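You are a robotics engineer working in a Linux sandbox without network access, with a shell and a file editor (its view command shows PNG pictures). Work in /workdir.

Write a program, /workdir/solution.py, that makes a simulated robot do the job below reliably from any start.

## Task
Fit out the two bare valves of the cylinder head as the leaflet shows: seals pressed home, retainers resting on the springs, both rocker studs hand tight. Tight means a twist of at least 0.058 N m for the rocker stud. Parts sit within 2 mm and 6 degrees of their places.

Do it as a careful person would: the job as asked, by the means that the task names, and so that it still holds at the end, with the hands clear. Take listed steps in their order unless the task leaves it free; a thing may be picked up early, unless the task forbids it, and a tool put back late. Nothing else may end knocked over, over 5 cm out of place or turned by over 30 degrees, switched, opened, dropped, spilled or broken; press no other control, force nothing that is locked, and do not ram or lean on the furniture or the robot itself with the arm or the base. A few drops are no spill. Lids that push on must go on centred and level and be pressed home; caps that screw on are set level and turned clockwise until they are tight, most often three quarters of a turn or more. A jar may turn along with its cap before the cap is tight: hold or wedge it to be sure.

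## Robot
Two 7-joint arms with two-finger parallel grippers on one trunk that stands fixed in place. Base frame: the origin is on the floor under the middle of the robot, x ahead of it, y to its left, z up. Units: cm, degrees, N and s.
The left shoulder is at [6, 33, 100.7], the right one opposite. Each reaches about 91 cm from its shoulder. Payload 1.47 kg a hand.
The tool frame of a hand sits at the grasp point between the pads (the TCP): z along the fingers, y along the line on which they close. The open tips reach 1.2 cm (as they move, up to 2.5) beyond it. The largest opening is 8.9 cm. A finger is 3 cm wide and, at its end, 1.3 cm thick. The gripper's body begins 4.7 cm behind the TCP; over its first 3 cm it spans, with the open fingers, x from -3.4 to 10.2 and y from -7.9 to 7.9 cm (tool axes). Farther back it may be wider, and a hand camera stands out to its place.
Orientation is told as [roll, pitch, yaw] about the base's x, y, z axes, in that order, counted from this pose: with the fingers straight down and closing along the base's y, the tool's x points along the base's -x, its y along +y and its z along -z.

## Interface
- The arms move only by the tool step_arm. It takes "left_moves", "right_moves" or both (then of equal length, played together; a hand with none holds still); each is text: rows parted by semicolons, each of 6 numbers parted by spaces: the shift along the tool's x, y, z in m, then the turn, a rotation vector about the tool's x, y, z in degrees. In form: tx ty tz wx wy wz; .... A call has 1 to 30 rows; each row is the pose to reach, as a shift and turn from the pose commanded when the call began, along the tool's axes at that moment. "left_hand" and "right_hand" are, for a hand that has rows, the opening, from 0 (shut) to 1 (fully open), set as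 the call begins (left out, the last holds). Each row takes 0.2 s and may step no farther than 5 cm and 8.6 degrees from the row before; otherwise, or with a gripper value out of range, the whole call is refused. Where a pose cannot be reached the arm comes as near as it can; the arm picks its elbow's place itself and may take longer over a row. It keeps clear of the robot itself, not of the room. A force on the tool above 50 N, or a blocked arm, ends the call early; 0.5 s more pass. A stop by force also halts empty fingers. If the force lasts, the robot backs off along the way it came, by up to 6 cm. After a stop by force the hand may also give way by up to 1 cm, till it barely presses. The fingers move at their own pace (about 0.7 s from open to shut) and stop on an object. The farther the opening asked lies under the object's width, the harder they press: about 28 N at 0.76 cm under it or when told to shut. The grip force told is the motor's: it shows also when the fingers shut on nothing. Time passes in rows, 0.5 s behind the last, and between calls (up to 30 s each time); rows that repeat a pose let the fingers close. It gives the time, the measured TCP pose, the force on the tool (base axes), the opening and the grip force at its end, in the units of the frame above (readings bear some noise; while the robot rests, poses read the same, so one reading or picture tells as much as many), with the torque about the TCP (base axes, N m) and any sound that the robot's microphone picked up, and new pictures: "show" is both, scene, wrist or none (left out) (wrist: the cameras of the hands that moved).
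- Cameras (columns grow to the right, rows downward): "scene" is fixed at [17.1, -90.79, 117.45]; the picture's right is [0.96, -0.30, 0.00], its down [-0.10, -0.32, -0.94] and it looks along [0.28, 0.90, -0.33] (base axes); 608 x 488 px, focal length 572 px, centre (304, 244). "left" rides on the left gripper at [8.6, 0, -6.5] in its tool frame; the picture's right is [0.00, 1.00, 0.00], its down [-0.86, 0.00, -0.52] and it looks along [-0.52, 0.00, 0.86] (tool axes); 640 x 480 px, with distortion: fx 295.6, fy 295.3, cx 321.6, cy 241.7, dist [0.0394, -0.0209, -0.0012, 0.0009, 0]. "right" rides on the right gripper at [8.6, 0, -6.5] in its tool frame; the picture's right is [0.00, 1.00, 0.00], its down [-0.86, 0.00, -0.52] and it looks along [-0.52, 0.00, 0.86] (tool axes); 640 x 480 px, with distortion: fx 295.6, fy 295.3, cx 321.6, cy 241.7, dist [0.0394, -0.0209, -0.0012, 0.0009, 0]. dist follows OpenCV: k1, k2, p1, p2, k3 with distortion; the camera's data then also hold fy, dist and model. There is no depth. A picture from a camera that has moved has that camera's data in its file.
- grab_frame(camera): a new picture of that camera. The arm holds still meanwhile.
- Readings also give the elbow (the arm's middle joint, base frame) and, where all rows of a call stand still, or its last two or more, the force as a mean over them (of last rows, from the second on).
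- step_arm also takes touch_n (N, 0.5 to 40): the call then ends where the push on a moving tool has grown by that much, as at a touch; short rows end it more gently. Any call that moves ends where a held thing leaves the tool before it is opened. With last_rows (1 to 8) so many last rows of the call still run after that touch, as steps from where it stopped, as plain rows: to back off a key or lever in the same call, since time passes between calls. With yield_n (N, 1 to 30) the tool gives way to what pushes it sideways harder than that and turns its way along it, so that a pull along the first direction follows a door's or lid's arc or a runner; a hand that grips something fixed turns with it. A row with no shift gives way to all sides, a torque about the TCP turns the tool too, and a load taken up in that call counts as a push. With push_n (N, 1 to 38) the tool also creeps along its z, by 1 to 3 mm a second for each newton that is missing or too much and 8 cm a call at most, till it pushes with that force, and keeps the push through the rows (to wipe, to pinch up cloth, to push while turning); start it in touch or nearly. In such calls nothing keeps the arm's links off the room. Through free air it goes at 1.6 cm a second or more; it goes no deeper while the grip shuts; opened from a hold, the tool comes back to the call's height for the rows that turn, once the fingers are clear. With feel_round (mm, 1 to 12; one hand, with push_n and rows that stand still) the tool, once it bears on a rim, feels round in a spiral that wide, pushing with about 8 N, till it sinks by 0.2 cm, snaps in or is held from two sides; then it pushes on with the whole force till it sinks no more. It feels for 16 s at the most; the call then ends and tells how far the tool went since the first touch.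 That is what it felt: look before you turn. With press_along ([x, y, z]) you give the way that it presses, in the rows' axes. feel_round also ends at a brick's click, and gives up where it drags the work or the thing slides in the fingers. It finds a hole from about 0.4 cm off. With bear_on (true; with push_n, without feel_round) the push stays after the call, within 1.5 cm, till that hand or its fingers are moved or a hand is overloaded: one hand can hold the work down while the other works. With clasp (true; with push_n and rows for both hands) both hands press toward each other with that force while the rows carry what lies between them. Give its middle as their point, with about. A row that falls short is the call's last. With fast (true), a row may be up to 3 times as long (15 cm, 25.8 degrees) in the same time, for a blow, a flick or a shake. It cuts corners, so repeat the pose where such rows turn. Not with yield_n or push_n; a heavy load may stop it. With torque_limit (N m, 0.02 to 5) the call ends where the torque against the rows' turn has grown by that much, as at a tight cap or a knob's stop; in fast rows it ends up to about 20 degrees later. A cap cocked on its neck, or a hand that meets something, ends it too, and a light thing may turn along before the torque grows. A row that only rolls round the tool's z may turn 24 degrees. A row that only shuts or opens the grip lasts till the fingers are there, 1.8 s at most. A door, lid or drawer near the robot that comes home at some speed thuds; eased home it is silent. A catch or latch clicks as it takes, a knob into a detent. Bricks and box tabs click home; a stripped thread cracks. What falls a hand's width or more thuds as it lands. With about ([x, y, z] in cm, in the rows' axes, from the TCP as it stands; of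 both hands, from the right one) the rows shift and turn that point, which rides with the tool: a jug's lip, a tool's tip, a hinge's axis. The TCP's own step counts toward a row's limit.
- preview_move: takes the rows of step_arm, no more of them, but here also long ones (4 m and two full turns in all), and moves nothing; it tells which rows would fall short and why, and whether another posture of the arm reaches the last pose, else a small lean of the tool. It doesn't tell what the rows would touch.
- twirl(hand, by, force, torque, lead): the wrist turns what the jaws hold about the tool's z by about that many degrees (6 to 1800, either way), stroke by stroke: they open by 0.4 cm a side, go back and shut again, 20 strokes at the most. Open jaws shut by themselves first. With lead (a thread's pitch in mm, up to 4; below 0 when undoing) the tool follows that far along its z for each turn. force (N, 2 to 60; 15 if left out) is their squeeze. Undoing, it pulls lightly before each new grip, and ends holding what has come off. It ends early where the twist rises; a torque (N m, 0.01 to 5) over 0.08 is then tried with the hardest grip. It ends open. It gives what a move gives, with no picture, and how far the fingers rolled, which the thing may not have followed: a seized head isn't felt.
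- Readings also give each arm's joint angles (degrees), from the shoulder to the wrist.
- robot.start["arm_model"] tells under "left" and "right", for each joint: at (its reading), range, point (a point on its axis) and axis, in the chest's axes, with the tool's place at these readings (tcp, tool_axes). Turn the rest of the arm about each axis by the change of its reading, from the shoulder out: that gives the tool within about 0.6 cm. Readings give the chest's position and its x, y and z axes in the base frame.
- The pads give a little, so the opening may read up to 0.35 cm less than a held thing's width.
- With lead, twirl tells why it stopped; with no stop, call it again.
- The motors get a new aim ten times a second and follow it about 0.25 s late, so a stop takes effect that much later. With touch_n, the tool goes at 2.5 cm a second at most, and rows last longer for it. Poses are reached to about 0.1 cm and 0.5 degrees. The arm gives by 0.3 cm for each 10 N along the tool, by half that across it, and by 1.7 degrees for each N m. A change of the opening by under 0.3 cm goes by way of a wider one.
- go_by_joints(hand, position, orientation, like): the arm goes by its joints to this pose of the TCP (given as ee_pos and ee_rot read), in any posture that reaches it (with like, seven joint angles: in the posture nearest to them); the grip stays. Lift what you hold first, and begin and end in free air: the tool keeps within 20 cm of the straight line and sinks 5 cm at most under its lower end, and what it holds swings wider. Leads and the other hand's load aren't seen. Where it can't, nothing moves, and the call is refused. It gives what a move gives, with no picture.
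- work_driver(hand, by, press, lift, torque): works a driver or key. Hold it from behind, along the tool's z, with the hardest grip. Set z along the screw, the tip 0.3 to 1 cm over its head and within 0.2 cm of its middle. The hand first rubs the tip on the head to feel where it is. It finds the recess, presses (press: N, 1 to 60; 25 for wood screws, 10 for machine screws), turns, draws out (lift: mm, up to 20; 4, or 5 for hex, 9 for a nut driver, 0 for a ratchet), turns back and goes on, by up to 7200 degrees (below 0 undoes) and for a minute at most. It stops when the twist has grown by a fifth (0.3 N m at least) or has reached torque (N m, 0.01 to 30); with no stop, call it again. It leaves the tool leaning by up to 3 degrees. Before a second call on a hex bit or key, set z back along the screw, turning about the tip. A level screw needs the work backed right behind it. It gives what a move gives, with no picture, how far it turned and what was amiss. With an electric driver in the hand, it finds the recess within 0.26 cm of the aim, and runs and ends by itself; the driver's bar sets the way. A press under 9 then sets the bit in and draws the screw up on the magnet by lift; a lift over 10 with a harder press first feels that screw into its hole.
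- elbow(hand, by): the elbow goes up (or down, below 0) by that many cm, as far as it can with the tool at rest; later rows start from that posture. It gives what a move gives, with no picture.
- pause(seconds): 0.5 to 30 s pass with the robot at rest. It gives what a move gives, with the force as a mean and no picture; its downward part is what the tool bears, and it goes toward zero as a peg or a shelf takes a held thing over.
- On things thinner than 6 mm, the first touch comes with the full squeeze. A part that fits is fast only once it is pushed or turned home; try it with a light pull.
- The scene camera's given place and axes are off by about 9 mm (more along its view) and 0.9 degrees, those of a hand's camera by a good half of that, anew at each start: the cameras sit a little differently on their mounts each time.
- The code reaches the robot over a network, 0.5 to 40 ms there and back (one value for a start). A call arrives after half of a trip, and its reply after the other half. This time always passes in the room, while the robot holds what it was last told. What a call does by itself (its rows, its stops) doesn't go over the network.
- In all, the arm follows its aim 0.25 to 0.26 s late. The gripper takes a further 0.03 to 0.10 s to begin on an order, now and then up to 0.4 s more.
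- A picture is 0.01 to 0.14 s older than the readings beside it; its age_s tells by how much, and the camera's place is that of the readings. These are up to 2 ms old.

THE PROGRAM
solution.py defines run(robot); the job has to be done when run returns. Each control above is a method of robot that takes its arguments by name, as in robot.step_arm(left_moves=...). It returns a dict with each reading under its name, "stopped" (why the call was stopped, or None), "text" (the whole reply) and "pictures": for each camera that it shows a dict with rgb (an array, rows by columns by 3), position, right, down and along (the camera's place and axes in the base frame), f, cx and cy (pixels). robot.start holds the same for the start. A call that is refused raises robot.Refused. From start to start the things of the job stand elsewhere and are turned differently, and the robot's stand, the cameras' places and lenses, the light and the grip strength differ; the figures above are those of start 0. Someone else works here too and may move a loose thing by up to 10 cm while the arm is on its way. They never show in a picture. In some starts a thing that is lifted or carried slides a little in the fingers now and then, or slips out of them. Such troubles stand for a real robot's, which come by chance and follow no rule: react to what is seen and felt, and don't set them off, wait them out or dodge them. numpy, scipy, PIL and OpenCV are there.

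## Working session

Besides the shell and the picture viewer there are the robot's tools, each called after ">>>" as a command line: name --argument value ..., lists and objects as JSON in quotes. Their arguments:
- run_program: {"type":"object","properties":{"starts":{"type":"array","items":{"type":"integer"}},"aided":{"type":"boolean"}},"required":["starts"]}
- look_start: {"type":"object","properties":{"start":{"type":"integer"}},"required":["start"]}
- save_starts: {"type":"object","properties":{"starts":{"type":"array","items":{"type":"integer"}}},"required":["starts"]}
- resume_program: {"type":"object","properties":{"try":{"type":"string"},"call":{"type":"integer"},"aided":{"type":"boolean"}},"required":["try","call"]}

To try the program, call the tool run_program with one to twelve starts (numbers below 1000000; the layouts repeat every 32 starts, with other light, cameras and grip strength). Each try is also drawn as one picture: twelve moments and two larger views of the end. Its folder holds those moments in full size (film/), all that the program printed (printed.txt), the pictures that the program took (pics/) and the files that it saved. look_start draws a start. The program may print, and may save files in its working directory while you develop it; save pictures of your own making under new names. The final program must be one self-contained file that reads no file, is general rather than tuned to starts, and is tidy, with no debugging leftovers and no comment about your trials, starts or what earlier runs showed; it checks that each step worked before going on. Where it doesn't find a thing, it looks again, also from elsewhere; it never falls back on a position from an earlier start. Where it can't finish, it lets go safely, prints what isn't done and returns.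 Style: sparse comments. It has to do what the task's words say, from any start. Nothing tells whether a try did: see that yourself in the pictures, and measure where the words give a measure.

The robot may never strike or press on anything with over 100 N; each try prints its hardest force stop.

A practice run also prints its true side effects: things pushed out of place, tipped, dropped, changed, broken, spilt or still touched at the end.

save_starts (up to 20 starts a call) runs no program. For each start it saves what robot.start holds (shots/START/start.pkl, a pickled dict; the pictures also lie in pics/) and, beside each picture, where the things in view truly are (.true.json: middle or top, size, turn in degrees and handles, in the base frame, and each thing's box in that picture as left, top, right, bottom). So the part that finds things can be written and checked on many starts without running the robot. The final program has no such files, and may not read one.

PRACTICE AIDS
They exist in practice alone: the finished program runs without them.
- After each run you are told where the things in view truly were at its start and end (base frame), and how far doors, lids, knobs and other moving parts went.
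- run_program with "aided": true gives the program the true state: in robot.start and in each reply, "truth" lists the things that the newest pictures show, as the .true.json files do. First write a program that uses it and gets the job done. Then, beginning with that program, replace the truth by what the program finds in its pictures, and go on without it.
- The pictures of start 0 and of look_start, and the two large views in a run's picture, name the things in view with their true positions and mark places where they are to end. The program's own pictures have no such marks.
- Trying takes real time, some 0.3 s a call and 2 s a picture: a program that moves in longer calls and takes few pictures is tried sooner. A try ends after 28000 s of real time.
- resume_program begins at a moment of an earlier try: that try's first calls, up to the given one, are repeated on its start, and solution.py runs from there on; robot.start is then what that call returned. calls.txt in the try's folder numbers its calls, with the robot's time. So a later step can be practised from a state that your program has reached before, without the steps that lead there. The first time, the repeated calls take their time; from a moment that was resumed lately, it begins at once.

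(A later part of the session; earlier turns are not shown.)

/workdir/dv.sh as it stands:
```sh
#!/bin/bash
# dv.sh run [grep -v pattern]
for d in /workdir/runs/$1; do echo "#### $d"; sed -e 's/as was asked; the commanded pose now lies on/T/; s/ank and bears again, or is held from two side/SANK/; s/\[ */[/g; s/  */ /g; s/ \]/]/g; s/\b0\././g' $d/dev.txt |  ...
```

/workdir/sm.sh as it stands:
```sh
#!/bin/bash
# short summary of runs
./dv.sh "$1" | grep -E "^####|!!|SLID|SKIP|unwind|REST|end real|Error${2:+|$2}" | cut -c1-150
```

```bash
cd /workdir; for d in runs/02* runs/03*; do [ -f $d/dev.txt ] && ./dv.sh "$(basename $d)" | awk -v d=$(basename $d) '/plan == stud/{p=$0;split($0,a," ");ly=($0~/ -10\.[345]\]| -8\.8\]/);next} ly&&/ grip /{g=$4" "$6$7$8;n=0;w=1;next} w{sub(/.*plan == stud /,"",p);s=$0;sub(/^ *[0-9]+ +[0-9]+ /,"",s);sub(/ d \[.*ERR/," ERR",s);print d,p,"|",g,"|",s;w=0}' ; done | sed 's/_start/_/; s/ gap[0-9.]* way[0-9]//' | cut -c1-190
```

```text
020_3 [-24.5 9.7 -10.4] right b-32 e1.0/-.6 c5.5(1.5,2.6,1.3) t64  | 1.99/1.84 [-.1,-.7,.1] | !! the right arm was held up: out of reach
022_107 [-24.6 10.6 -10.4] right b-32 e4.4/-.8 c7.4(2.9,2.9,.8) t64  | .96/.86 [.6,-.1,-.6] | held stud h3 s0.58 ERR [-.08 .09 -.05] l3
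022_107 [-24.6 10.6 -10.4] right b-32 e4.4/-.8 c7.4(2.9,2.9,.8) t64  | 1.80/1.74 [-.3,-.1,-.3] | held seal h5 s0.95 ERR [-.11 .04 -.13] l1
022_107 [-24.6 10.6 -10.4] right b-32 e4.4/-.8 c7.4(2.9,2.9,.8) t64  | 1.83/1.74 [-.5,-1.5,.7] | held seal h5 s0.97 ERR [-.01 -.05 -.07] l1
022_107 [-24.6 10.6 -10.4] right b-32 e4.4/-.8 c7.4(2.9,2.9,.8) t64  | 3.22/3.10 [.4,.0,-.2] | held spring h5 s0.86 ERR [-.1 .09 -.06] l0
022_107 [-24.6 10.6 -10.4] right b-32 e4.4/-.8 c7.4(2.9,2.9,.8) t64  | 3.10/3.10 [-.2,.6,.8] | held spring h6 s0.86 ERR [-.01 .04 .02] l0
022_107 [-24.6 10.6 -10.4] right b-32 e4.4/-.8 c7.4(2.9,2.9,.8) t64  | 3.09/3.02 [-.5,1.1,.4] | held retainer h4 s0.63 ERR [.04 .03 -.] l3
022_107 [-24.6 10.6 -10.4] right b-32 e4.4/-.8 c7.4(2.9,2.9,.8) t64  | 3.10/3.02 [.8,-.9,1.3] | held retainer h5 s0.59 ERR [-. .05 -.05] l3
022_109 [-10.2 .7 -10.4] left b-114 e2.6/.1 c10.7(1.6,2.0,.3) t17 REST [-24. 22. -10.] | 1.98/1.84 [-.4,-.1,-.4] | held stud h0 s0.57 ERR [.16 .03 -.02] l97
022_109 [-24.3 22.1 -10.4] right b58 e3.6/.2 c5.9(2.2,1.5,1.9) t38  | .97/.86 [.6,-.5,.5] | held stud h6 s0.83 ERR [-.08 .06 -.03] l2
022_113 [-10.3 5.5 -10.4] left b-114 e2.1/.3 c10.5(1.4,2.0,.3) t18 REST [-24. 18. -10.] | 2.00/1.84 [.1,-.6,1.1] | held stud h0 s0.39 ERR [.09 -.06 .06] l97
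022_113 [-24. 18. -10.4] right b58 e3.6/.2 c5.9(2.2,1.5,1.9) t38  | .93/.86 [.1,-.3,.8] | held stud h5 s0.89 ERR [.02 -.02 .02] l1
022_113 [-24. 18. -10.4] right b58 e3.6/.2 c5.9(2.2,1.5,1.9) t38  | 1.73/1.74 [.0,-.2,-.3] | held seal h3 s0.91 ERR [-.04 .01 .03] l0
022_113 [-24. 18. -10.4] right b58 e3.6/.2 c5.9(2.2,1.5,1.9) t38  | 1.79/1.74 [-.1,-.3,.5] | held seal h6 s0.96 ERR [-.02 -.01 -.01] l1
022_113 [-24. 18. -10.4] right b58 e3.6/.2 c5.9(2.2,1.5,1.9) t38  | 3.13/3.10 [.7,-.4,.0] | held spring h5 s0.86 ERR [-.13 .08 -.05] l1
022_113 [-24. 18. -10.4] right b58 e3.6/.2 c5.9(2.2,1.5,1.9) t38  | 3.17/3.10 [-.3,.1,-.3] | held spring h5 s0.75 ERR [-.11 .07 -.11] l0
022_113 [-24. 18. -10.4] right b58 e3.6/.2 c5.9(2.2,1.5,1.9) t38  | 3.08/3.02 [-1.5,.2,.4] | held retainer h5 s0.73 ERR [-.01 .02 .01] l1
022_113 [-24. 18. -10.4] right b58 e3.6/.2 c5.9(2.2,1.5,1.9) t38  | 3.05/3.02 [.3,.7,.1] | held retainer h4 s0.61 ERR [-.02 .09 -.07] l2
022_119 [-24. 7.2 -10.4] right b-32 e3.2/-.7 c6.4(1.9,2.9,1.3) t63  | .96/.86 [-.1,-1.1,-.1] | held stud h3 s0.68 ERR [-.06 -.08 -.02] l2
022_119 [-24. 7.2 -10.4] right b-32 e3.2/-.7 c6.4(1.9,2.9,1.3) t63  | 1.84/1.74 [.5,-.3,-.8] | held seal h3 s0.76 ERR [-.06 -. -.07] l4
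022_119 [-24. 7.2 -10.4] right b-32 e3.2/-.7 c6.4(1.9,2.9,1.3) t63  | 1.73/1.74 [-.1,-.4,.9] | held seal h0 s1.06 ERR [. -.11 -.06] l91
022_119 [-24. 7.2 -10.4] right b-32 e3.2/-.7 c6.4(1.9,2.9,1.3) t63  | 1.75/1.74 [.9,.0,.3] | held seal h4 s0.70 ERR [.08 -.01 -.01] l0
022_119 [-24. 7.2 -10.4] right b-32 e3.2/-.7 c6.4(1.9,2.9,1.3) t63  | 1.79/1.74 [.2,-.2,.8] | held seal h4 s0.72 ERR [.2 .02 -.06] l0
022_119 [-24. 7.2 -10.4] right b-32 e3.2/-.7 c6.4(1.9,2.9,1.3) t63  | .01/3.10 [-.8,-.2,.6] | !! the fingers missed the spring
022_119 [-24. 7.2 -10.4] right b-32 e3.2/-.7 c6.4(1.9,2.9,1.3) t63  | 3.07/3.10 [.4,.2,.5] | held spring h5 s0.93 ERR [-.04 .05 -.07] l0
022_119 [-24. 7.2 -10.4] right b-32 e3.2/-.7 c6.4(1.9,2.9,1.3) t63  | 3.10/3.10 [.2,1.0,.8] | held spring h3 s0.86 ERR [-.05 -.04 -.07] l0
022_119 [-24. 7.2 -10.4] right b-32 e3.2/-.7 c6.4(1.9,2.9,1.3) t63  | 3.09/3.02 [.1,.0,.0] | held retainer h3 s0.61 ERR [.04 .03 .02] l2
022_119 [-24. 7.2 -10.4] right b-32 e3.2/-.7 c6.4(1.9,2.9,1.3) t63  | 3.03/3.02 [.2,.1,.4] | held retainer h4 s0.63 ERR [. .04 .03] l2
028_131 [-24.6 9.7 -10.4] right b-32 e3.2/-.7 c5.4(1.9,2.9,.6) t64  | .97/.86 [-.3,.5,1.4] | held stud h1 s0.59 ERR [.08 -.15 -.02] l2
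028_131 [-24.6 9.7 -10.4] right b-32 e3.2/-.7 c5.4(1.9,2.9,.6) t64  | 1.76/1.74 [.2,-.3,-.6] | held seal h2 s0.93 ERR [-.13 .05 -.03] l2
028_131 [-24.6 9.7 -10.4] right b-32 e3.2/-.7 c5.4(1.9,2.9,.6) t64  | 1.79/1.74 [.0,-.1,.2] | held seal h3 s0.91 ERR [-. -.04 -.01] l1
028_131 [-24.6 9.7 -10.4] right b-32 e3.2/-.7 c5.4(1.9,2.9,.6) t64  | 3.14/3.10 [-.4,-.4,.8] | held spring h5 s0.91 ERR [-.02 -.02 -.02] l0
028_131 [-24.6 9.7 -10.4] right b-32 e3.2/-.7 c5.4(1.9,2.9,.6) t64  | 3.12/3.10 [-.4,-.3,-1.0] | held spring h4 s0.94 ERR [-.08 -.07 -.05] l0
028_131 [-24.6 9.7 -10.4] right b-32 e3.2/-.7 c5.4(1.9,2.9,.6) t64  | 3.06/3.02 [-.2,-.3,-.1] | held retainer h5 s0.63 ERR [.01 .08 -.05] l2
028_131 [-24.6 9.7 -10.4] right b-32 e3.2/-.7 c5.4(1.9,2.9,.6) t64  | 3.04/3.02 [.2,.2,-1.6] | held retainer h4 s0.59 ERR [.02 .02 -.1] l1
028_140 [-10.2 1. -10.4] right b-122 e3.0/-.3 c15.0(2.1,3.1,1.7) t28 REST [-24. 16. -10.] | 1.89/1.84 [.0,-.8,4.1] | held stud h1 s0.36 ERR [-.06 .28 -.41] l67
028_140 [-24. 16.1 -10.4] right b-58 e3.6/-.2 c6.4(2.2,2.2,2.0) t38  | .98/.86 [.1,.4,-.2] | held stud h1 s0.66 ERR [-.03 -. -.11] l1
028_140 [-24. 16.1 -10.4] right b-58 e3.6/-.2 c6.4(2.2,2.2,2.0) t38  | 1.77/1.74 [.2,1.3,.2] | held seal h7 s0.88 ERR [.04 .06 -.06] l0
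028_140 [-24. 16.1 -10.4] right b-58 e3.6/-.2 c6.4(2.2,2.2,2.0) t38  | .01/1.74 [-.9,2.2,3.6] | !! the fingers missed the seal
028_140 [-24. 16.1 -10.4] right b-58 e3.6/-.2 c6.4(2.2,2.2,2.0) t38  | grip [-.7,.1,2.4] | fish out [-2.94 .13 -.06] .01 (array([-8. , -1.1, -10.1]), 61, 67.0, array([-8.75758755, -.49577004
028_140 [-24. 16.1 -10.4] right b-58 e3.6/-.2 c6.4(2.2,2.2,2.0) t38  | grip [-1.2,.3,.3] | fish out [-2.35 -.3 .08] 1.99 (array([-11.1, -1.4, -9.9]), 64, 77.0, array([-8.0690283 , -1.0806215
028_140 [-24. 16.1 -10.4] right b-58 e3.6/-.2 c6.4(2.2,2.2,2.0) t38  | 1.80/1.74 [.1,-.6,-.5] | held seal h9 s0.54 ERR [-.11 .16 .01] l179
028_140 [-24. 16.1 -10.4] right b-58 e3.6/-.2 c6.4(2.2,2.2,2.0) t38  | 1.81/1.74 [.5,.0,.1] | !! the right arm was held up: out of reach
028_140 [-24. 16.1 -10.4] right b-58 e3.6/-.2 c6.4(2.2,2.2,2.0) t38  | 1.75/1.74 [.3,.2,-.2] | held seal h3 s0.94 ERR [-.06 -.08 -.03] l1
028_140 [-24. 16.1 -10.4] right b-58 e3.6/-.2 c6.4(2.2,2.2,2.0) t38  | 3.18/3.10 [.6,.8,.6] | held spring h4 s0.93 ERR [-. -.09 -.1] l1
028_140 [-24. 16.1 -10.4] right b-58 e3.6/-.2 c6.4(2.2,2.2,2.0) t38  | 3.14/3.10 [-.1,.1,2.6] | held spring h3 s0.89 ERR [-.02 -.07 -.07] l0
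028_140 [-24. 16.1 -10.4] right b-58 e3.6/-.2 c6.4(2.2,2.2,2.0) t38  | 3.11/3.02 [-.8,.5,.2] | held retainer h4 s0.61 ERR [-.06 -.1 -.05] l3
028_140 [-24. 16.1 -10.4] right b-58 e3.6/-.2 c6.4(2.2,2.2,2.0) t38  | 3.05/3.02 [.2,.8,.4] | held retainer h10 s0.66 ERR [-.02 -.13 -.07] l4
028_151 [-24. 7.2 -10.4] right b-32 e4.4/-.8 c8.0(2.9,2.8,1.2) t63  | .94/.86 [.0,-1.1,.6] | held stud h3 s0.78 ERR [.01 -.04 -.09] l1
028_151 [-24. 7.2 -10.4] right b-32 e4.4/-.8 c8.0(2.9,2.8,1.2) t63  | 1.78/1.74 [-.6,.5,-.3] | held seal h3 s0.95 ERR [-.18 .09 -.19] l1
028_151 [-24. 7.2 -10.4] right b-32 e4.4/-.8 c8.0(2.9,2.8,1.2) t63  | 1.73/1.74 [.4,.3,-.5] | held seal h0 s0.81 ERR [. .05 -.] l90
028_151 [-24. 7.2 -10.4] right b-32 e4.4/-.8 c8.0(2.9,2.8,1.2) t63  | 1.68/1.74 [-.1,.0,-.9] | held seal h3 s0.70 ERR [.06 .07 -.05] l0
028_151 [-24. 7.2 -10.4] right b-32 e4.4/-.8 c8.0(2.9,2.8,1.2) t63  | 3.09/3.10 [.5,-.6,.2] | held spring h5 s0.94 ERR [.01 .05 -.03] l0
028_151 [-24. 7.2 -10.4] right b-32 e4.4/-.8 c8.0(2.9,2.8,1.2) t63  | 3.12/3.10 [.2,-.3,-.6] | held spring h4 s0.87 ERR [-.05 -.03 -.06] l0
028_151 [-24. 7.2 -10.4] right b-32 e4.4/-.8 c8.0(2.9,2.8,1.2) t63  | 3.08/3.02 [.7,-.2,.1] | !! the retainer slipped from the fingers
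028_151 [-24. 7.2 -10.4] right b-32 e4.4/-.8 c8.0(2.9,2.8,1.2) t63  | 3.05/3.02 [-.4,-.9,.6] | held retainer h3 s0.71 ERR [.05 -.15 .11] l1
028_151 [-24. 7.2 -10.4] right b-32 e4.4/-.8 c8.0(2.9,2.8,1.2) t63  | 3.02/3.02 [.0,.0,.8] | held retainer h4 s0.67 ERR [-.01 -.04 -.02] l4
030_202 [-25.2 8.5 -10.4] right b-52 e4.0/-.4 c7.6(2.3,3.4,1.5) t43  | .97/.86 [-.1,-.1,1.1] | held stud h0 s0.88 ERR [-.09 .05 -.06] l1
030_202 [1.7 -31.4 -10.4] right b105 e5.6/-.2 c9.1(.9,.9,.2) t9 REST [-24. 8. -10.] | 1.75/1.74 [-.6,-.1,1.0] | held seal h8 s0.99 ERR [.01 .02 -.02] l1
030_202 [1.7 -31.4 -10.4] right b105 e5.6/-.2 c9.1(.9,.9,.2) t9 REST [-24. 8. -10.] | 1.74/1.74 [.3,-.8,.5] | held seal h5 s0.95 ERR [-.02 -. -.01] l0
030_202 [1.7 -31.4 -10.4] right b105 e5.6/-.2 c9.1(.9,.9,.2) t9 REST [-24. 8. -10.] | 3.21/3.10 [.0,.6,.3] | DROP spring [-. 8.2 9.9] l0
030_202 [1.7 -31.4 -10.4] right b105 e5.6/-.2 c9.1(.9,.9,.2) t9 REST [-24. 8. -10.] | 3.23/3.10 [.1,-.7,.2] | DROP spring [-26.2 -2. -2.7] l0
030_202 [1.7 -31.4 -10.4] right b105 e5.6/-.2 c9.1(.9,.9,.2) t9 REST [-24. 8. -10.] | 3.17/3.10 [-.3,.3,-.1] | held spring h6 s0.93 ERR [.01 -.02 -.08] l1
030_202 [1.7 -31.4 -10.4] right b105 e5.6/-.2 c9.1(.9,.9,.2) t9 REST [-24. 8. -10.] | 3.10/3.02 [-.7,.1,-.2] | held retainer h7 s0.62 ERR [-.03 .03 -.08] l1
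030_202 [1.7 -31.4 -10.4] right b105 e5.6/-.2 c9.1(.9,.9,.2) t9 REST [-24. 8. -10.] | 3.08/3.02 [-.1,-.3,-1.0] | DROP retainer [-14.9 -9.5 -.5] l0
030_202 [1.7 -31.4 -10.4] right b105 e5.6/-.2 c9.1(.9,.9,.2) t9 REST [-24. 8. -10.] | 3.07/3.02 [.3,.8,2.4] | held retainer h11 s0.58 ERR [.01 .02 -.09] l1
030_210 [-4.9 -30.9 -10.4] right b105 e4.5/-.2 c9.1(.9,.9,.2) t8 REST [-24. 20. -10.] | .98/.86 [-.3,.9,.7] | held stud h0 s0.83 ERR [.11 .08 .07] l97
030_210 [-24. 20.1 -10.4] left b58 e3.6/.2 c6.0(2.2,1.6,2.0) t38  | .96/.86 [.1,-.1,.4] | held stud h5 s0.80 ERR [-.07 -.1 .22] l4
030_210 [-24. 20.1 -10.4] left b58 e3.6/.2 c6.0(2.2,1.6,2.0) t38  | 1.75/1.74 [.1,-.7,.2] | DROP seal [.2 8. 7.9] l0
030_210 [-24. 20.1 -10.4] left b58 e3.6/.2 c6.0(2.2,1.6,2.0) t38  | 1.87/1.74 [-.8,.2,1.9] | held seal h0 s0.74 ERR [.19 .18 -.03] l14
030_210 [-24. 20.1 -10.4] left b58 e3.6/.2 c6.0(2.2,1.6,2.0) t38  | .00/1.74 [-4.4,.7,3.4] | !! the fingers missed the seal
030_210 [-24. 20.1 -10.4] left b58 e3.6/.2 c6.0(2.2,1.6,2.0) t38  | 1.91/1.74 [.4,.3,1.0] | held seal h5 s0.94 ERR [.09 -.04 .27] l1
030_210 [-24. 20.1 -10.4] left b58 e3.6/.2 c6.0(2.2,1.6,2.0) t38  | .00/1.74 [-.8,.4,.1] | !! the fingers missed the seal
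030_210 [-24. 20.1 -10.4] left b58 e3.6/.2 c6.0(2.2,1.6,2.0) t38  | .00/1.74 [.3,.1,-.8] | !! the fingers missed the seal
030_210 [-24. 20.1 -10.4] left b58 e3.6/.2 c6.0(2.2,1.6,2.0) t38  | 3.10/3.10 [-.3,-.7,.2] | held spring h6 s1.00 ERR [.04 .09 -.02] l0
030_210 [-24. 20.1 -10.4] left b58 e3.6/.2 c6.0(2.2,1.6,2.0) t38  | 3.15/3.10 [-.2,-.4,.2] | DROP spring [-21.4 2.4 -.5] l0
030_210 [-24. 20.1 -10.4] left b58 e3.6/.2 c6.0(2.2,1.6,2.0) t38  | .04/5.08 [-.9,.0,-.9] | !! the fingers missed the spring
030_210 [-24. 20.1 -10.4] left b58 e3.6/.2 c6.0(2.2,1.6,2.0) t38  | 3.09/3.02 [.1,-.9,2.7] | DROP retainer [-14.1 -10.9 -.8] l0
030_210 [-24. 20.1 -10.4] left b58 e3.6/.2 c6.0(2.2,1.6,2.0) t38  | 3.07/3.02 [.5,.5,3.6] | held retainer h10 s0.70 ERR [.04 .03 .04] l1
030_210 [-24. 20.1 -10.4] left b58 e3.6/.2 c6.0(2.2,1.6,2.0) t38  | 3.05/3.02 [-1.3,1.1,3.3] | held retainer h10 s0.71 ERR [-.04 .1 -.12] l5
030_212 [-23.9 13.4 -10.3] left b-58 e4.0/-.3 c6.6(2.3,2.3,1.9) t37  | .98/.86 [.5,.1,.8] | held stud h0 s0.65 ERR [-.12 -.11 .04] l2
030_214 [-21.7 17.8 -10.3] right b90 e2.9/1.0 c14.6(3.7,1.3,.9) t11 REST [-24. 12. -10.] | 5.87/5.85 [.0,-.1,-.5] | held stud h0 s0.93 ERR [.04 . .01] l96
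030_214 [-24.2 11.9 -10.4] right b58 e4.1/.5 c12.5(4.8,3.0,3.4) t38 REST [-24. 12. -8.] | .96/.86 [1.1,.2,-.3] | held stud h0 s1.14 ERR [. .04 .01] l2
030_220 [-24.6 6.6 -10.4] left b58 e3.6/.2 c7.8(2.2,3.1,2.1) t37  | .96/.86 [-.2,-.4,.7] | held stud h5 s0.82 ERR [.06 . -.01] l2
030_220 [-24.6 6.6 -10.4] left b58 e3.6/.2 c7.8(2.2,3.1,2.1) t37  | 1.81/1.74 [.6,-.2,-.1] | DROP seal [-15.3 12. 1.5] l0
030_220 [-24.6 6.6 -10.4] left b58 e3.6/.2 c7.8(2.2,3.1,2.1) t37  | 1.74/1.74 [-.3,.9,.3] | held seal h4 s0.93 ERR [-.03 .08 -.11] l0
030_220 [-24.6 6.6 -10.4] left b58 e3.6/.2 c7.8(2.2,3.1,2.1) t37  | 1.79/1.74 [-.8,-.8,.3] | DROP seal [-10.3 9.2 3.4] l0
030_220 [-24.6 6.6 -10.4] left b58 e3.6/.2 c7.8(2.2,3.1,2.1) t37  | 1.71/1.74 [.2,.8,-.6] | held seal h4 s0.88 ERR [.08 .03 -.06] l1
030_220 [-24.6 6.6 -10.4] left b58 e3.6/.2 c7.8(2.2,3.1,2.1) t37  | 3.15/3.10 [-1.8,-.6,-.4] | DROP spring [-23.3 22.1 -2.6] l0
030_220 [-24.6 6.6 -10.4] left b58 e3.6/.2 c7.8(2.2,3.1,2.1) t37  | 3.15/3.10 [-.7,.6,-1.2] | held spring h6 s0.89 ERR [-.11 .06 -.01] l0
030_220 [-24.6 6.6 -10.4] left b58 e3.6/.2 c7.8(2.2,3.1,2.1) t37  | 3.09/3.02 [-.9,-.4,2.8] | !! the retainer slipped from the fingers
030_220 [-24.6 6.6 -10.4] left b58 e3.6/.2 c7.8(2.2,3.1,2.1) t37  | 3.07/3.02 [.5,-.5,-.1] | held retainer h4 s0.61 ERR [.06 .05 .03] l2
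030_220 [-24.6 6.6 -10.4] left b58 e3.6/.2 c7.8(2.2,3.1,2.1) t37  | 3.04/3.02 [.0,.0,.2] | put down [.07 .09 1.2] T [. .1 1.37] l66
030_220 [-24.6 6.6 -10.4] left b58 e3.6/.2 c7.8(2.2,3.1,2.1) t37  | 3.06/3.02 [-.9,-.3,.1] | held retainer h6 s0.59 ERR [-.06 .07 -.05] l1
031_224 [-24.6 3.8 -10.4] left b58 e3.6/.2 c8.6(2.2,3.7,2.4) t38  | .00/.86 [-.9,-.3,.2] | !! the fingers missed the stud
031_224 [-23.7 .9 -10.4] left b58 e3.6/-.2 c9.0(2.2,4.3,2.2) t38  | .95/.86 [-.4,-.6,-.1] | !! the stud slipped from the fingers
031_224 [-24.9 11.4 -10.3] right b58 e4.0/.3 c8.3(2.3,3.5,2.5) t37  | .97/.86 [.3,1.5,2.8] | !! the stud slipped from the fingers
031_224 [-25.5 11.9 -10.4] right b58 e4.0/.3 c8.7(2.3,3.6,2.5) t38  | .96/.86 [1.2,.7,3.2] | held stud h3 s0.78 ERR [.06 -.3 -.04] l5
031_236 [-10.2 .9 -10.4] right b122 e3.0/-.3 c15.4(2.1,2.6,2.3) t27 REST [-24. 16. -10.] | 1.79/1.84 [-1.1,-1.5,5.2] | held stud h0 s0.31 ERR [-.9 .28 -1.15] l44
031_236 [-23.9 16.1 -10.4] right b58 e3.6/-.2 c6.7(2.2,2.4,2.1) t38  | .96/.86 [1.8,.0,2.1] | held stud h1 s0.65 ERR [.52 -.17 -.18] l20
031_239 [-12.4 -5.2 -10.4] left b78 e0.5/-.2 c12.8(7.7,4.3,.5) t49 REST [-24. 4. -10.] | 2.59/2.64 [-.1,-.7,2.0] | put down [.02 -.02 .69] T [1.39 .01 .3] l101
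031_239 [-22.9 4.5 -10.4] right b90 e2.0/-.6 c9.9(1.5,.6,.2) t6 REST [-24. 4. -10.] | 1.99/1.84 [.0,.1,.0] | held stud h0 s0.72 ERR [-.01 -. .07] l95
031_239 [-23.9 4. -10.4] right b58 e3.6/.2 c6.5(2.2,1.9,2.5) t38  | .95/.86 [.3,.0,.6] | held stud h4 s0.91 ERR [-.04 -.01 -.02] l1
031_239 [-23.9 4. -10.4] right b58 e3.6/.2 c6.5(2.2,1.9,2.5) t38  | 1.75/1.74 [-.2,-1.1,.0] | held seal h3 s0.94 ERR [-.04 .05 -.1] l3
031_239 [-23.9 4. -10.4] right b58 e3.6/.2 c6.5(2.2,1.9,2.5) t38  | grip [.2,.0,.3] | fish out [-2.69 -.08 .01] 1.75 (array([-10.9, 7.5, -10.]), 62, -61.0, array([-7.83675829, 7.55679824, -1
031_239 [-23.9 4. -10.4] right b58 e3.6/.2 c6.5(2.2,1.9,2.5) t38  | 1.72/1.74 [.5,.3,1.1] | held seal h2 s0.92 ERR [.05 -.06 -.05] l93
031_239 [-23.9 4. -10.4] right b58 e3.6/.2 c6.5(2.2,1.9,2.5) t38  | 1.76/1.74 [.1,.7,.1] | held seal h3 s0.99 ERR [-.06 . .02] l3
031_239 [-23.9 4. -10.4] right b58 e3.6/.2 c6.5(2.2,1.9,2.5) t38  | 3.17/3.10 [-.6,.9,-.2] | held spring h5 s0.91 ERR [-.03 . -.05] l1
031_239 [-23.9 4. -10.4] right b58 e3.6/.2 c6.5(2.2,1.9,2.5) t38  | 3.11/3.10 [.1,1.2,-.2] | held spring h5 s0.80 ERR [.01 .04 .05] l0
031_239 [-23.9 4. -10.4] right b58 e3.6/.2 c6.5(2.2,1.9,2.5) t38  | 3.05/3.02 [.0,-.3,.7] | held retainer h5 s0.78 ERR [. .09 -.04] l4
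031_239 [-23.9 4. -10.4] right b58 e3.6/.2 c6.5(2.2,1.9,2.5) t38  | 3.07/3.02 [-.3,-.7,-.1] | held retainer h3 s0.66 ERR [-.01 -. -.06] l0
031_241 [-10.3 5.6 -10.3] left b114 e2.6/.1 c12.1(1.7,1.9,.4) t18 REST [-24. 18. -10.] | 2.01/1.84 [.5,-.2,-.6] | held stud h0 s0.75 ERR [-.03 -.16 -.02] l96
031_241 [-24. 18. -10.4] left b58 e3.6/-.2 c7.1(2.2,2.9,2.0) t38  | .97/.86 [.2,.1,-.7] | held stud h0 s0.72 ERR [-.02 -.05 -.05] l3
031_241 [-24. 18. -10.4] left b58 e3.6/-.2 c7.1(2.2,2.9,2.0) t38  | 1.79/1.74 [1.2,-.1,.0] | held seal h2 s0.85 ERR [-.06 .06 -.02] l1
031_241 [-24. 18. -10.4] left b58 e3.6/-.2 c7.1(2.2,2.9,2.0) t38  | 1.75/1.74 [-.2,.3,-.1] | held seal h3 s0.94 ERR [-.07 -.08 -.01] l1
031_241 [-24. 18. -10.4] left b58 e3.6/-.2 c7.1(2.2,2.9,2.0) t38  | 3.20/3.10 [-.4,.5,-.2] | held spring h4 s0.87 ERR [-.07 -. -.06] l1
031_241 [-24. 18. -10.4] left b58 e3.6/-.2 c7.1(2.2,2.9,2.0) t38  | 3.13/3.10 [.0,.3,-.3] | held spring h5 s0.86 ERR [-.02 .06 -.06] l0
031_241 [-24. 18. -10.4] left b58 e3.6/-.2 c7.1(2.2,2.9,2.0) t38  | 3.02/3.02 [-.2,.4,.3] | held retainer h5 s0.79 ERR [-.01 -.05 -.06] l2
031_241 [-24. 18. -10.4] left b58 e3.6/-.2 c7.1(2.2,2.9,2.0) t38  | 3.10/3.02 [.2,.5,-.5] | held retainer h4 s0.73 ERR [-.03 .12 -.08] l4
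```

```bash
cd /workdir; ./dv.sh '031_start255' 'placed|pick off' | awk '/plan == retainer/{f=1} f' | cut -c1-170 | sed 's/survey \[[^]]*\]/survey/' | tail -32 | head -26;  ./sm.sh '031_start2[45][0189]' | grep -v "end real"; ./dv.sh 031_start255 | grep -B3 -E "slipped|met some" | grep -v "pick off" | cut -c1-130 | head -12
```

```text
437 1094 plan == retainer [-17.1 -2.4 -9.1] left b0 e0.4/.0 c0.7(.0,.5,.3) t0 gap1.3 way2 
439 1099 pick retainer h1 s0.47 d [-.02 .19 .] at [-17.08 -2.14 -9.6] l5.0 ERR [-.08 .12 -.12] l6
442 1105 grip 3.08/3.02 28.0 [.4, -.5, -.1]
444 1108 !! the retainer slipped from the fingers
462 1146 survey [50.47 -9. 84.1] iner0.46 iner0.70
462 1146 plan == retainer [-17. -9.5 -8.5] right b0 e0.4/.0 c0.9(.0,.7,.2) t0 gap1.3 way2 
464 1177 pick retainer h2 s0.71 d [.04 -.01 -.01] at [-16.99 -9.54 -8.96] l1.4 ERR [-. -.04 -.08] l0
467 1183 grip 3.05/3.02 27.9 [.2, -.1, .2]
470 1188 held retainer h4 s0.69 d [-.03 -.08 .] at [-. 7.85 6.53] l0.0 ERR [-. -.05 -.09] l0
472 1190 low [.05 -.09 .99] [.3, -.1, .3] T [.1 -.05 1.01] l0
474 1192 low [.07 -.06 .19] T [-.5, .2, .3] T [.1 .05 .21] l1
476 1194 plan == retainer [-2.7 5.4 .5] left b58 e1.7/-.3 c21.3(9.2,5.7,5.3) t58 gap1.3 way2 REST [-24. 4. -11.]
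485 1225 pick retainer h6 s0.71 d [-.02 .01 .02] at [-2.7 5.46 .02] l1.5 ERR [-.01 .05 -.01] l0
488 1230 grip 2.97/3.02 28.0 [.3, .2, -.3]
493 1240 !! the retainer slipped from the fingers
516 1289 survey [50.46 -8.99 84.11] iner0.34
516 1289 !! there is no way to take the retainer
534 1359 survey [50.45 -8.98 84.11] 
534 1359 !! no retainer is in sight
553 1430 survey [50.45 -8.98 84.11] iner0.43
553 1430 !! there is no way to take the retainer
571 1500 survey [50.45 -8.98 84.12] iner0.36
571 1500 !! there is no way to take the retainer
590 1570 survey [50.45 -8.98 84.12] iner0.39
590 1570 !! there is no way to take the retainer
608 1642 survey [50.44 -8.97 84.12] 
#### /workdir/runs/031_start241
103 239 SLID .66 [-.17 .11 -.6] 2
110 252 plan == stud [-10.3 5.6 -10.3] left b114 e2.6/.1 c12.1(1.7,1.9,.4) t18 gap1.3 way5 REST [-24. 18. -10.]
#### /workdir/runs/031_start248
 64 153 !! a spring is not where it was
314 641 plan == seal [-9. -8.6 -10.4] left b38 e1.1/.3 c13.6(5.4,4.4,1.2) t38 gap1.3 way5 REST [-24. 24. -10.]
324 677 SLID .98 [-.29 -.17 -.22] 8
346 720 plan == seal [-22.1 3.7 -10.5] left b122 e-.1/.7 c18.7(1.8,5.5,1.4) t57 gap0.7 way2 REST [-24. 4. -10.]
356 769 SLID .66 [.23 .24 -.25] 98
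362 794 !! the seal is not where it was
#### /workdir/runs/031_start250
 56 134 !! a spring is not where it was
347 748 plan == seal [-10.8 2.3 -10.3] left b114 e1.2/.1 c13.2(.9,1.9,.5) t24 gap1.3 way5 REST [-24. 18. -10.]
432 952 SLID .63 [-.19 -.22 -.36] 1
434 955 SLID .61 [-.24 -.29 -.42] 2
#### /workdir/runs/031_start251
 76 186 pick seat h2 s1.19 d [.01 -.02 .] at [-16.37 14.5 -8.99] l24.9 ERR [.05 -.01 -.04] l24
 79 192 grip 2.12/2.02 27.8 [-.2, -.2, .0]
 81 195 !! the seat slipped from the fingers
--
342 798 plan == seal [-24. 4.1 -10.3] left b38 e-.1/-.7 c8.1(2.6,3.2,2.0) t52 gap1.3 way2 
345 818 pick seal h2 s1.14 d [-.22 .18 .] at [-24.74 3.73 -10.31] l92.2 ERR [-.01 -.05 -.03] l90
350 829 !! the fingers met something on their way to the seal
--
385 924 pick spring h2 s1.04 d [-.07 -.02 -.01] at [-23.99 -11.74 -11.22] l0.5 ERR [-.07 -.02 .02] l0
388 930 grip 3.18/3.10 27.9 [.6, .5, -.4]
390 933 !! the spring slipped from the fingers
--
```

```bash
cd /workdir && ls && wc -l src/*.py && cat src/a_base.py src/b_view.py
```

```text
__pycache__
an1.py
bak
build.py
cache.py
cams3.pkl
cases
data.py
dev.py
devtail.py
dim.py
dv.sh
e1.py
ed.py
fa.py
fk.py
g2.py
geo.py
gs.py
hx.py
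hx2.py
j7.py
j8.py
lay.py
lg.py
main.py
mk30.py
mk31.py
mont.py
o0.pkl
o1.pkl
o1.txt
o2.txt
ov.py
p1.py
p2.py
pdim.py
pics
rect.py
runs
sfm.py
shots
show.py
showv.py
sl.py
sm.sh
solution.py
src
start0
sub.py
t1.py
t10.py
t11.py
t12.py
t13.py
t14.py
t15.py
t16.py
t2.py
t20.py
t21.py
t22.py
t23.py
t24.py
t25.py
t26.py
t27.py
t28.py
t3.py
t30.py
t31.py
t32.py
t33.py
t34.py
t35.py
t36.py
t37.py
t38.py
t39.py
t4.py
t40.py
t41.py
t5.py
t6.py
t7.py
t8.py
t9.py
ty.py
ty2.py
v
wrap.py
x1.py
x2.py
x3.py
x4.py
x5.py
x6.py
   86 src/a_base.py
  176 src/b_view.py
  217 src/c_shape.py
  287 src/d_see.py
  218 src/e_arm.py
  255 src/f_plan.py
  566 src/g_job.py
 1805 total
"""Fits the valve gear to the two bare valves of the cylinder head, as the leaflet shows.

All places are in the head's frame, in cm: the origin lies on the deck, on the line of the
valves and at mid length; x points away from the robot, y to its left, z up.
"""
import re
from collections import namedtuple
from contextlib import suppress
from functools import cache, reduce
from itertools import product

import cv2
import numpy as np
from scipy.ndimage import map_coordinates
from scipy.spatial.transform import Rotation

X, Y, Z = np.eye(3)
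DOWN = np.diag([-1.0, 1.0, -1.0])
SIDES = ("left", "right")

TABLE, RACK_TOP, RACK_X = -11.2, -9.6, -17.0
VALVES = {"left": 7.955, "right": 3.215}
FITTED = np.array([-19.12, -14.38, -7.955, -3.215, 14.38, 19.12])
STEM_TOP, GUIDE_TOP, STUD_X, BOSS_TOP = 5.2, 1.8, 4.6, 2.2
# Drilled holes that serve as landmarks: x, y, z, radius.
HOLES = np.array(
    [(-8.165, s * y, -3.5, 0.63) for y in (5.795, 16.49, 23.48) for s in (-1, 1)]
    + [(x, s * 10.985, 1.06, 0.29) for x in (-5.075, 8.92) for s in (-1, 1)]
    + [(-2.59, k * 11.165, 0, 0.63) for k in range(-2, 3)]
    + [(6.595, k * 11.17, 0, 0.62) for k in range(-1, 2)]
    + [(STUD_X, y, BOSS_TOP, 0.53) for y in VALVES.values()]
    + [(RACK_X, y, RACK_TOP, 0.53) for y in (-13.6, -17.2)])


class Trouble(Exception):
    """A step did not work out."""


class Lost(Trouble):
    """A part is not where it was thought to be."""


class Short(Trouble):
    """An arm fell short of a pose."""


def norm(v):
    return np.linalg.norm(v, axis=-1)


def unit(v):
    return v / (norm(v)[..., None] + 1e-12)


def turn(vector):
    return cv2.Rodrigues(np.asarray(vector, float))[0]


def about(axis, degrees):
    return turn(axis * np.radians(degrees))


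def angle(a, b):
    return np.degrees(np.arccos(np.clip(np.sum(a * b, -1), -1, 1)))


def wrap(degrees):
    return (degrees + 180) % 360 - 180


def frame_of(axis):
    """The least turn that takes the z axis to this one."""
    side = np.cross(Z, axis)
    return about(unit(side) if norm(side) > 1e-6 else X, angle(Z, axis))


def hand_axes(yaw, tilt):
    """Fingers down, camera toward the robot at yaw 0; a positive tilt raises the camera."""
    return about(Z, yaw) @ about(Y, tilt) @ DOWN


def tip_reach(gap):
    """How far the fingertips lie beyond the TCP at this opening."""
    return np.sqrt(5.5 ** 2 - (gap / 2 - 0.9) ** 2) - 3.0


# ---------------------------------------------------------------- cameras

def dark_spots(rgb):
    """Centres and radii, in pixels, of the dark ellipses on an even ground."""
    grey = cv2.cvtColor(rgb, cv2.COLOR_RGB2GRAY).astype(np.float32)
    ground = cv2.morphologyEx(cv2.GaussianBlur(grey, (0, 0), 1), cv2.MORPH_CLOSE, np.ones((41, 41)))
    dark = (grey + 3 < 0.5 * (ground + 3)).astype(np.uint8)
    spots = []
    for outline in cv2.findContours(dark, cv2.RETR_LIST, cv2.CHAIN_APPROX_NONE)[0]:
        area = cv2.contourArea(outline)
        if not 8 <= len(outline) <= 160 or area < 6:
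            continue
        (x, y), (w, h), slant = cv2.fitEllipse(outline)
        if not 0.88 < area / (np.pi * w * h / 4 + 1e-9) < 1.1 or min(w, h) < 0.3 * max(w, h):
            continue
        r, x0, y0 = int(max(w, h) / 2 + 5), round(x), round(y)
        if not (r <= x0 < grey.shape[1] - r and r <= y0 < grey.shape[0] - r):
            continue
        rows, cols = np.mgrid[y0 - r:y0 + r + 1, x0 - r:x0 + r + 1]
        patch = grey[rows, cols]
        q = (cols - x + 1j * (rows - y)) * np.exp(-1j * np.radians(slant))
        core, edge, rim = ((q.real / (w / 2 + k)) ** 2 + (q.imag / (h / 2 + k)) ** 2 < 1
                           for k in (-0.2 * min(w, h), 2.2, 4))
        if not core.any():
            continue
        ring = patch[rim & ~edge]
        low, high = np.median(patch[core]), np.median(ring)
        if low >= 0.55 * high or np.percentile(ring, 5) < 0.6 * high:
            continue
        weight = np.clip((0.8 * high + 0.2 * low - patch) / (0.6 * (high - low)), 0, 1) * edge
        spots.append((np.average(cols, weights=weight), np.average(rows, weights=weight), max(w, h) / 2 + 0.5))
    return np.array(spots).reshape(-1, 3)


class View:
    """A hand camera's picture, with the places of the camera and of the tool."""

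    def __init__(self, reply, side, reading):
        picture = reply["pictures"][side]
        self.side, self.rgb, self.gap = side, np.asarray(picture["rgb"]), reply[side + "_finger_gap"]
        self.focal = np.array([picture["f"], picture.get("fy", picture["f"])])
        self.centre = np.array([picture["cx"], picture["cy"]])
        self.dist = np.array(picture.get("dist", np.zeros(5)), float)
        self.eye = np.array(picture["position"], float)
        self.axes = np.array([picture["right"], picture["down"], picture["along"]], float).T
        self.reading = self.tool = reading
        self.spots = dark_spots(self.rgb)

    def project(self, points):
        q = (points - self.eye) @ self.axes
        depth = np.maximum(q[..., 2], 0.1)
        x, y = q[..., 0] / depth, q[..., 1] / depth
        r = np.minimum(x * x + y * y, 2.2)
        k1, k2, p1, p2, _ = self.dist
        k = 1 + k1 * r + k2 * r * r
        return np.stack([x * k + 2 * p1 * x * y + p2 * (r + 2 * x * x),
                         y * k + p1 * (r + 2 * y * y) + 2 * p2 * x * y], -1) * self.focal + self.centre

    def rays(self, pixels):
        flat = ((np.reshape(pixels, (-1, 1, 2)) - self.centre) / self.focal).astype(float)
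        flat = cv2.undistortPoints(flat, np.eye(3), self.dist)[:, 0]
        return unit(np.c_[flat, np.ones(len(flat))] @ self.axes.T)

    def on_level(self, pixels, height):
        rays = self.rays(pixels)
        return self.eye + rays * ((height - self.eye[2]) / np.minimum(rays[:, 2], -1e-3))[:, None]

    def spot_size(self, points, radius):
        return radius * self.focal[0] / np.maximum((points - self.eye) @ self.axes[:, 2], 0.1)


def find_head(view):
    """Lets the dark spots vote for the head's place: (votes, x, y, z, yaw) in the base frame."""
    best = (0,)
    if len(view.spots) < 6:
        return best
    for height in np.arange(78.0, 91.0, 2.0):
        seen, holes = [], []
        for hole in HOLES:
            points = view.on_level(view.spots[:, :2], height + hole[2])
            fits = np.abs(np.log(view.spots[:, 2] / view.spot_size(points, hole[3]))) < 0.5
            seen += list(points[fits, :2])
            holes += [hole[:2]] * fits.sum()
        for yaw in np.radians(np.arange(-21, 22, 1.5)) if seen else ():
            origins = np.array(seen) - np.array(holes) @ turn(Z * yaw)[:2, :2].T
            weights = np.exp(-norm(origins[:, None] - origins) ** 2 / 0.9)
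            votes = weights.sum(1)
            k = votes.argmax()
            if votes[k] > best[0]:
                best = (votes[k], *(weights[k] @ origins / votes[k]), height, yaw)
    return best


class Calibration:
    """Kalman filter for the head's place and for how each camera sits on its hand."""

    JITTER = np.array([0.045] * 3 + [0.001] * 3)

    def __init__(self, head, views):
        self.state = np.r_[head, np.zeros(12)]
        self.spread = np.diag(np.square([1.5, 1.5, 2.5, 0.04] + ([0.5] * 3 + [0.01] * 3) * 2))
        self.mounts = {v.side: ((v.eye - v.reading[0]) @ v.reading[1], v.reading[1].T @ v.axes) for v in views}

    def to_head(self, position, axes=np.eye(3), state=None):
        state = self.state if state is None else state
        back = turn(-Z * state[3])
        return back @ (position - state[:3]), back @ axes

    def mount(self, side, state=None):
        error = (self.state if state is None else state)[4 + 6 * SIDES.index(side):][:6]
        position, axes = self.mounts[side]
        return position + error[:3], axes @ turn(error[3:])

    def felt_height(self, height):
        gain = self.spread[2] / (self.spread[2, 2] + 0.04 ** 2)
        self.state, self.spread = self.state + gain * (height - self.state[2]), self.spread - np.outer(gain, self.spread[2])

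    def pose(self, view, state):
        position, axes = self.to_head(*view.reading, state)
        position, axes = position + state[16:19], turn(state[19:]) @ axes
        offset, lens = self.mount(view.side, state)
        view.tool, view.eye, view.axes = (position, axes), position + axes @ offset, axes @ lens

    def place(self, view, learn=True):
        """Sets the view's pose by the holes that it shows, and tells how many they are."""
        def predict(state):
            self.pose(view, state)
            return view.project(HOLES[:, :3])

        prior = np.r_[self.state, np.zeros(6)]
        spread = np.diag(np.r_[np.zeros(16), self.JITTER ** 2])
        spread[:16, :16] = self.spread
        state, pairs = prior, []
        for _ in range(4 if len(view.spots) else 0):
            slopes = np.stack([predict(state + d) - predict(state - d) for d in np.eye(22) * 1e-4], -1) / 2e-4
            misses = view.spots[:, :2] - predict(state)[:, None] - (slopes @ (prior - state))[:, None]
            sizes = view.spots[:, 2] / view.spot_size(HOLES[:, :3], HOLES[:, 3])[:, None]
            pairs, change, after = self.associate(misses, np.abs(np.log(sizes)) < 0.4, slopes, spread)
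            state = prior + change
        if len(pairs) < (3 if np.trace(self.spread) > 0.5 else 2):
            state = prior
        elif learn and len(pairs) > 3:
            self.state, self.spread = state[:16], after[:16, :16]
        self.pose(view, state)
        return len(pairs)

    @staticmethod
    def associate(misses, allowed, slopes, spread):
        """The largest set of hole and spot pairs that agree, grown from each likely first pair."""
        def distances(change, spread):
            inverse = np.linalg.inv(slopes @ spread @ slopes.transpose(0, 2, 1) + 0.06 * np.eye(2))
            rest = misses - (slopes @ change)[:, None]
            return np.where(allowed, np.einsum("hsi,hij,hsj->hs", rest, inverse, rest), np.inf), rest, inverse

        best = ([], np.zeros(22), spread)
        first = distances(best[1], spread)[0]
        for seed in np.argsort(first, axis=None)[:12]:
            pairs, change, now = [], np.zeros(22), spread
            hole, spot = np.unravel_index(seed, first.shape)
            if (hole, spot) in best[0]:
                continue
            while True:
                far, rest, inverse = distances(change, now)
                if pairs:
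                    far[[h for h, _ in pairs]] = np.inf
                    hole, spot = np.unravel_index(far.argmin(), far.shape)
                if far[hole, spot] > 14:
                    break
                gain = now @ slopes[hole].T @ inverse[hole]
                change, now = change + gain @ rest[hole, spot], now - gain @ slopes[hole] @ now
                pairs.append((hole, spot))
            if len(pairs) > len(best[0]):
                best = (pairs, change, (now + now.T) / 2)
        return best
```

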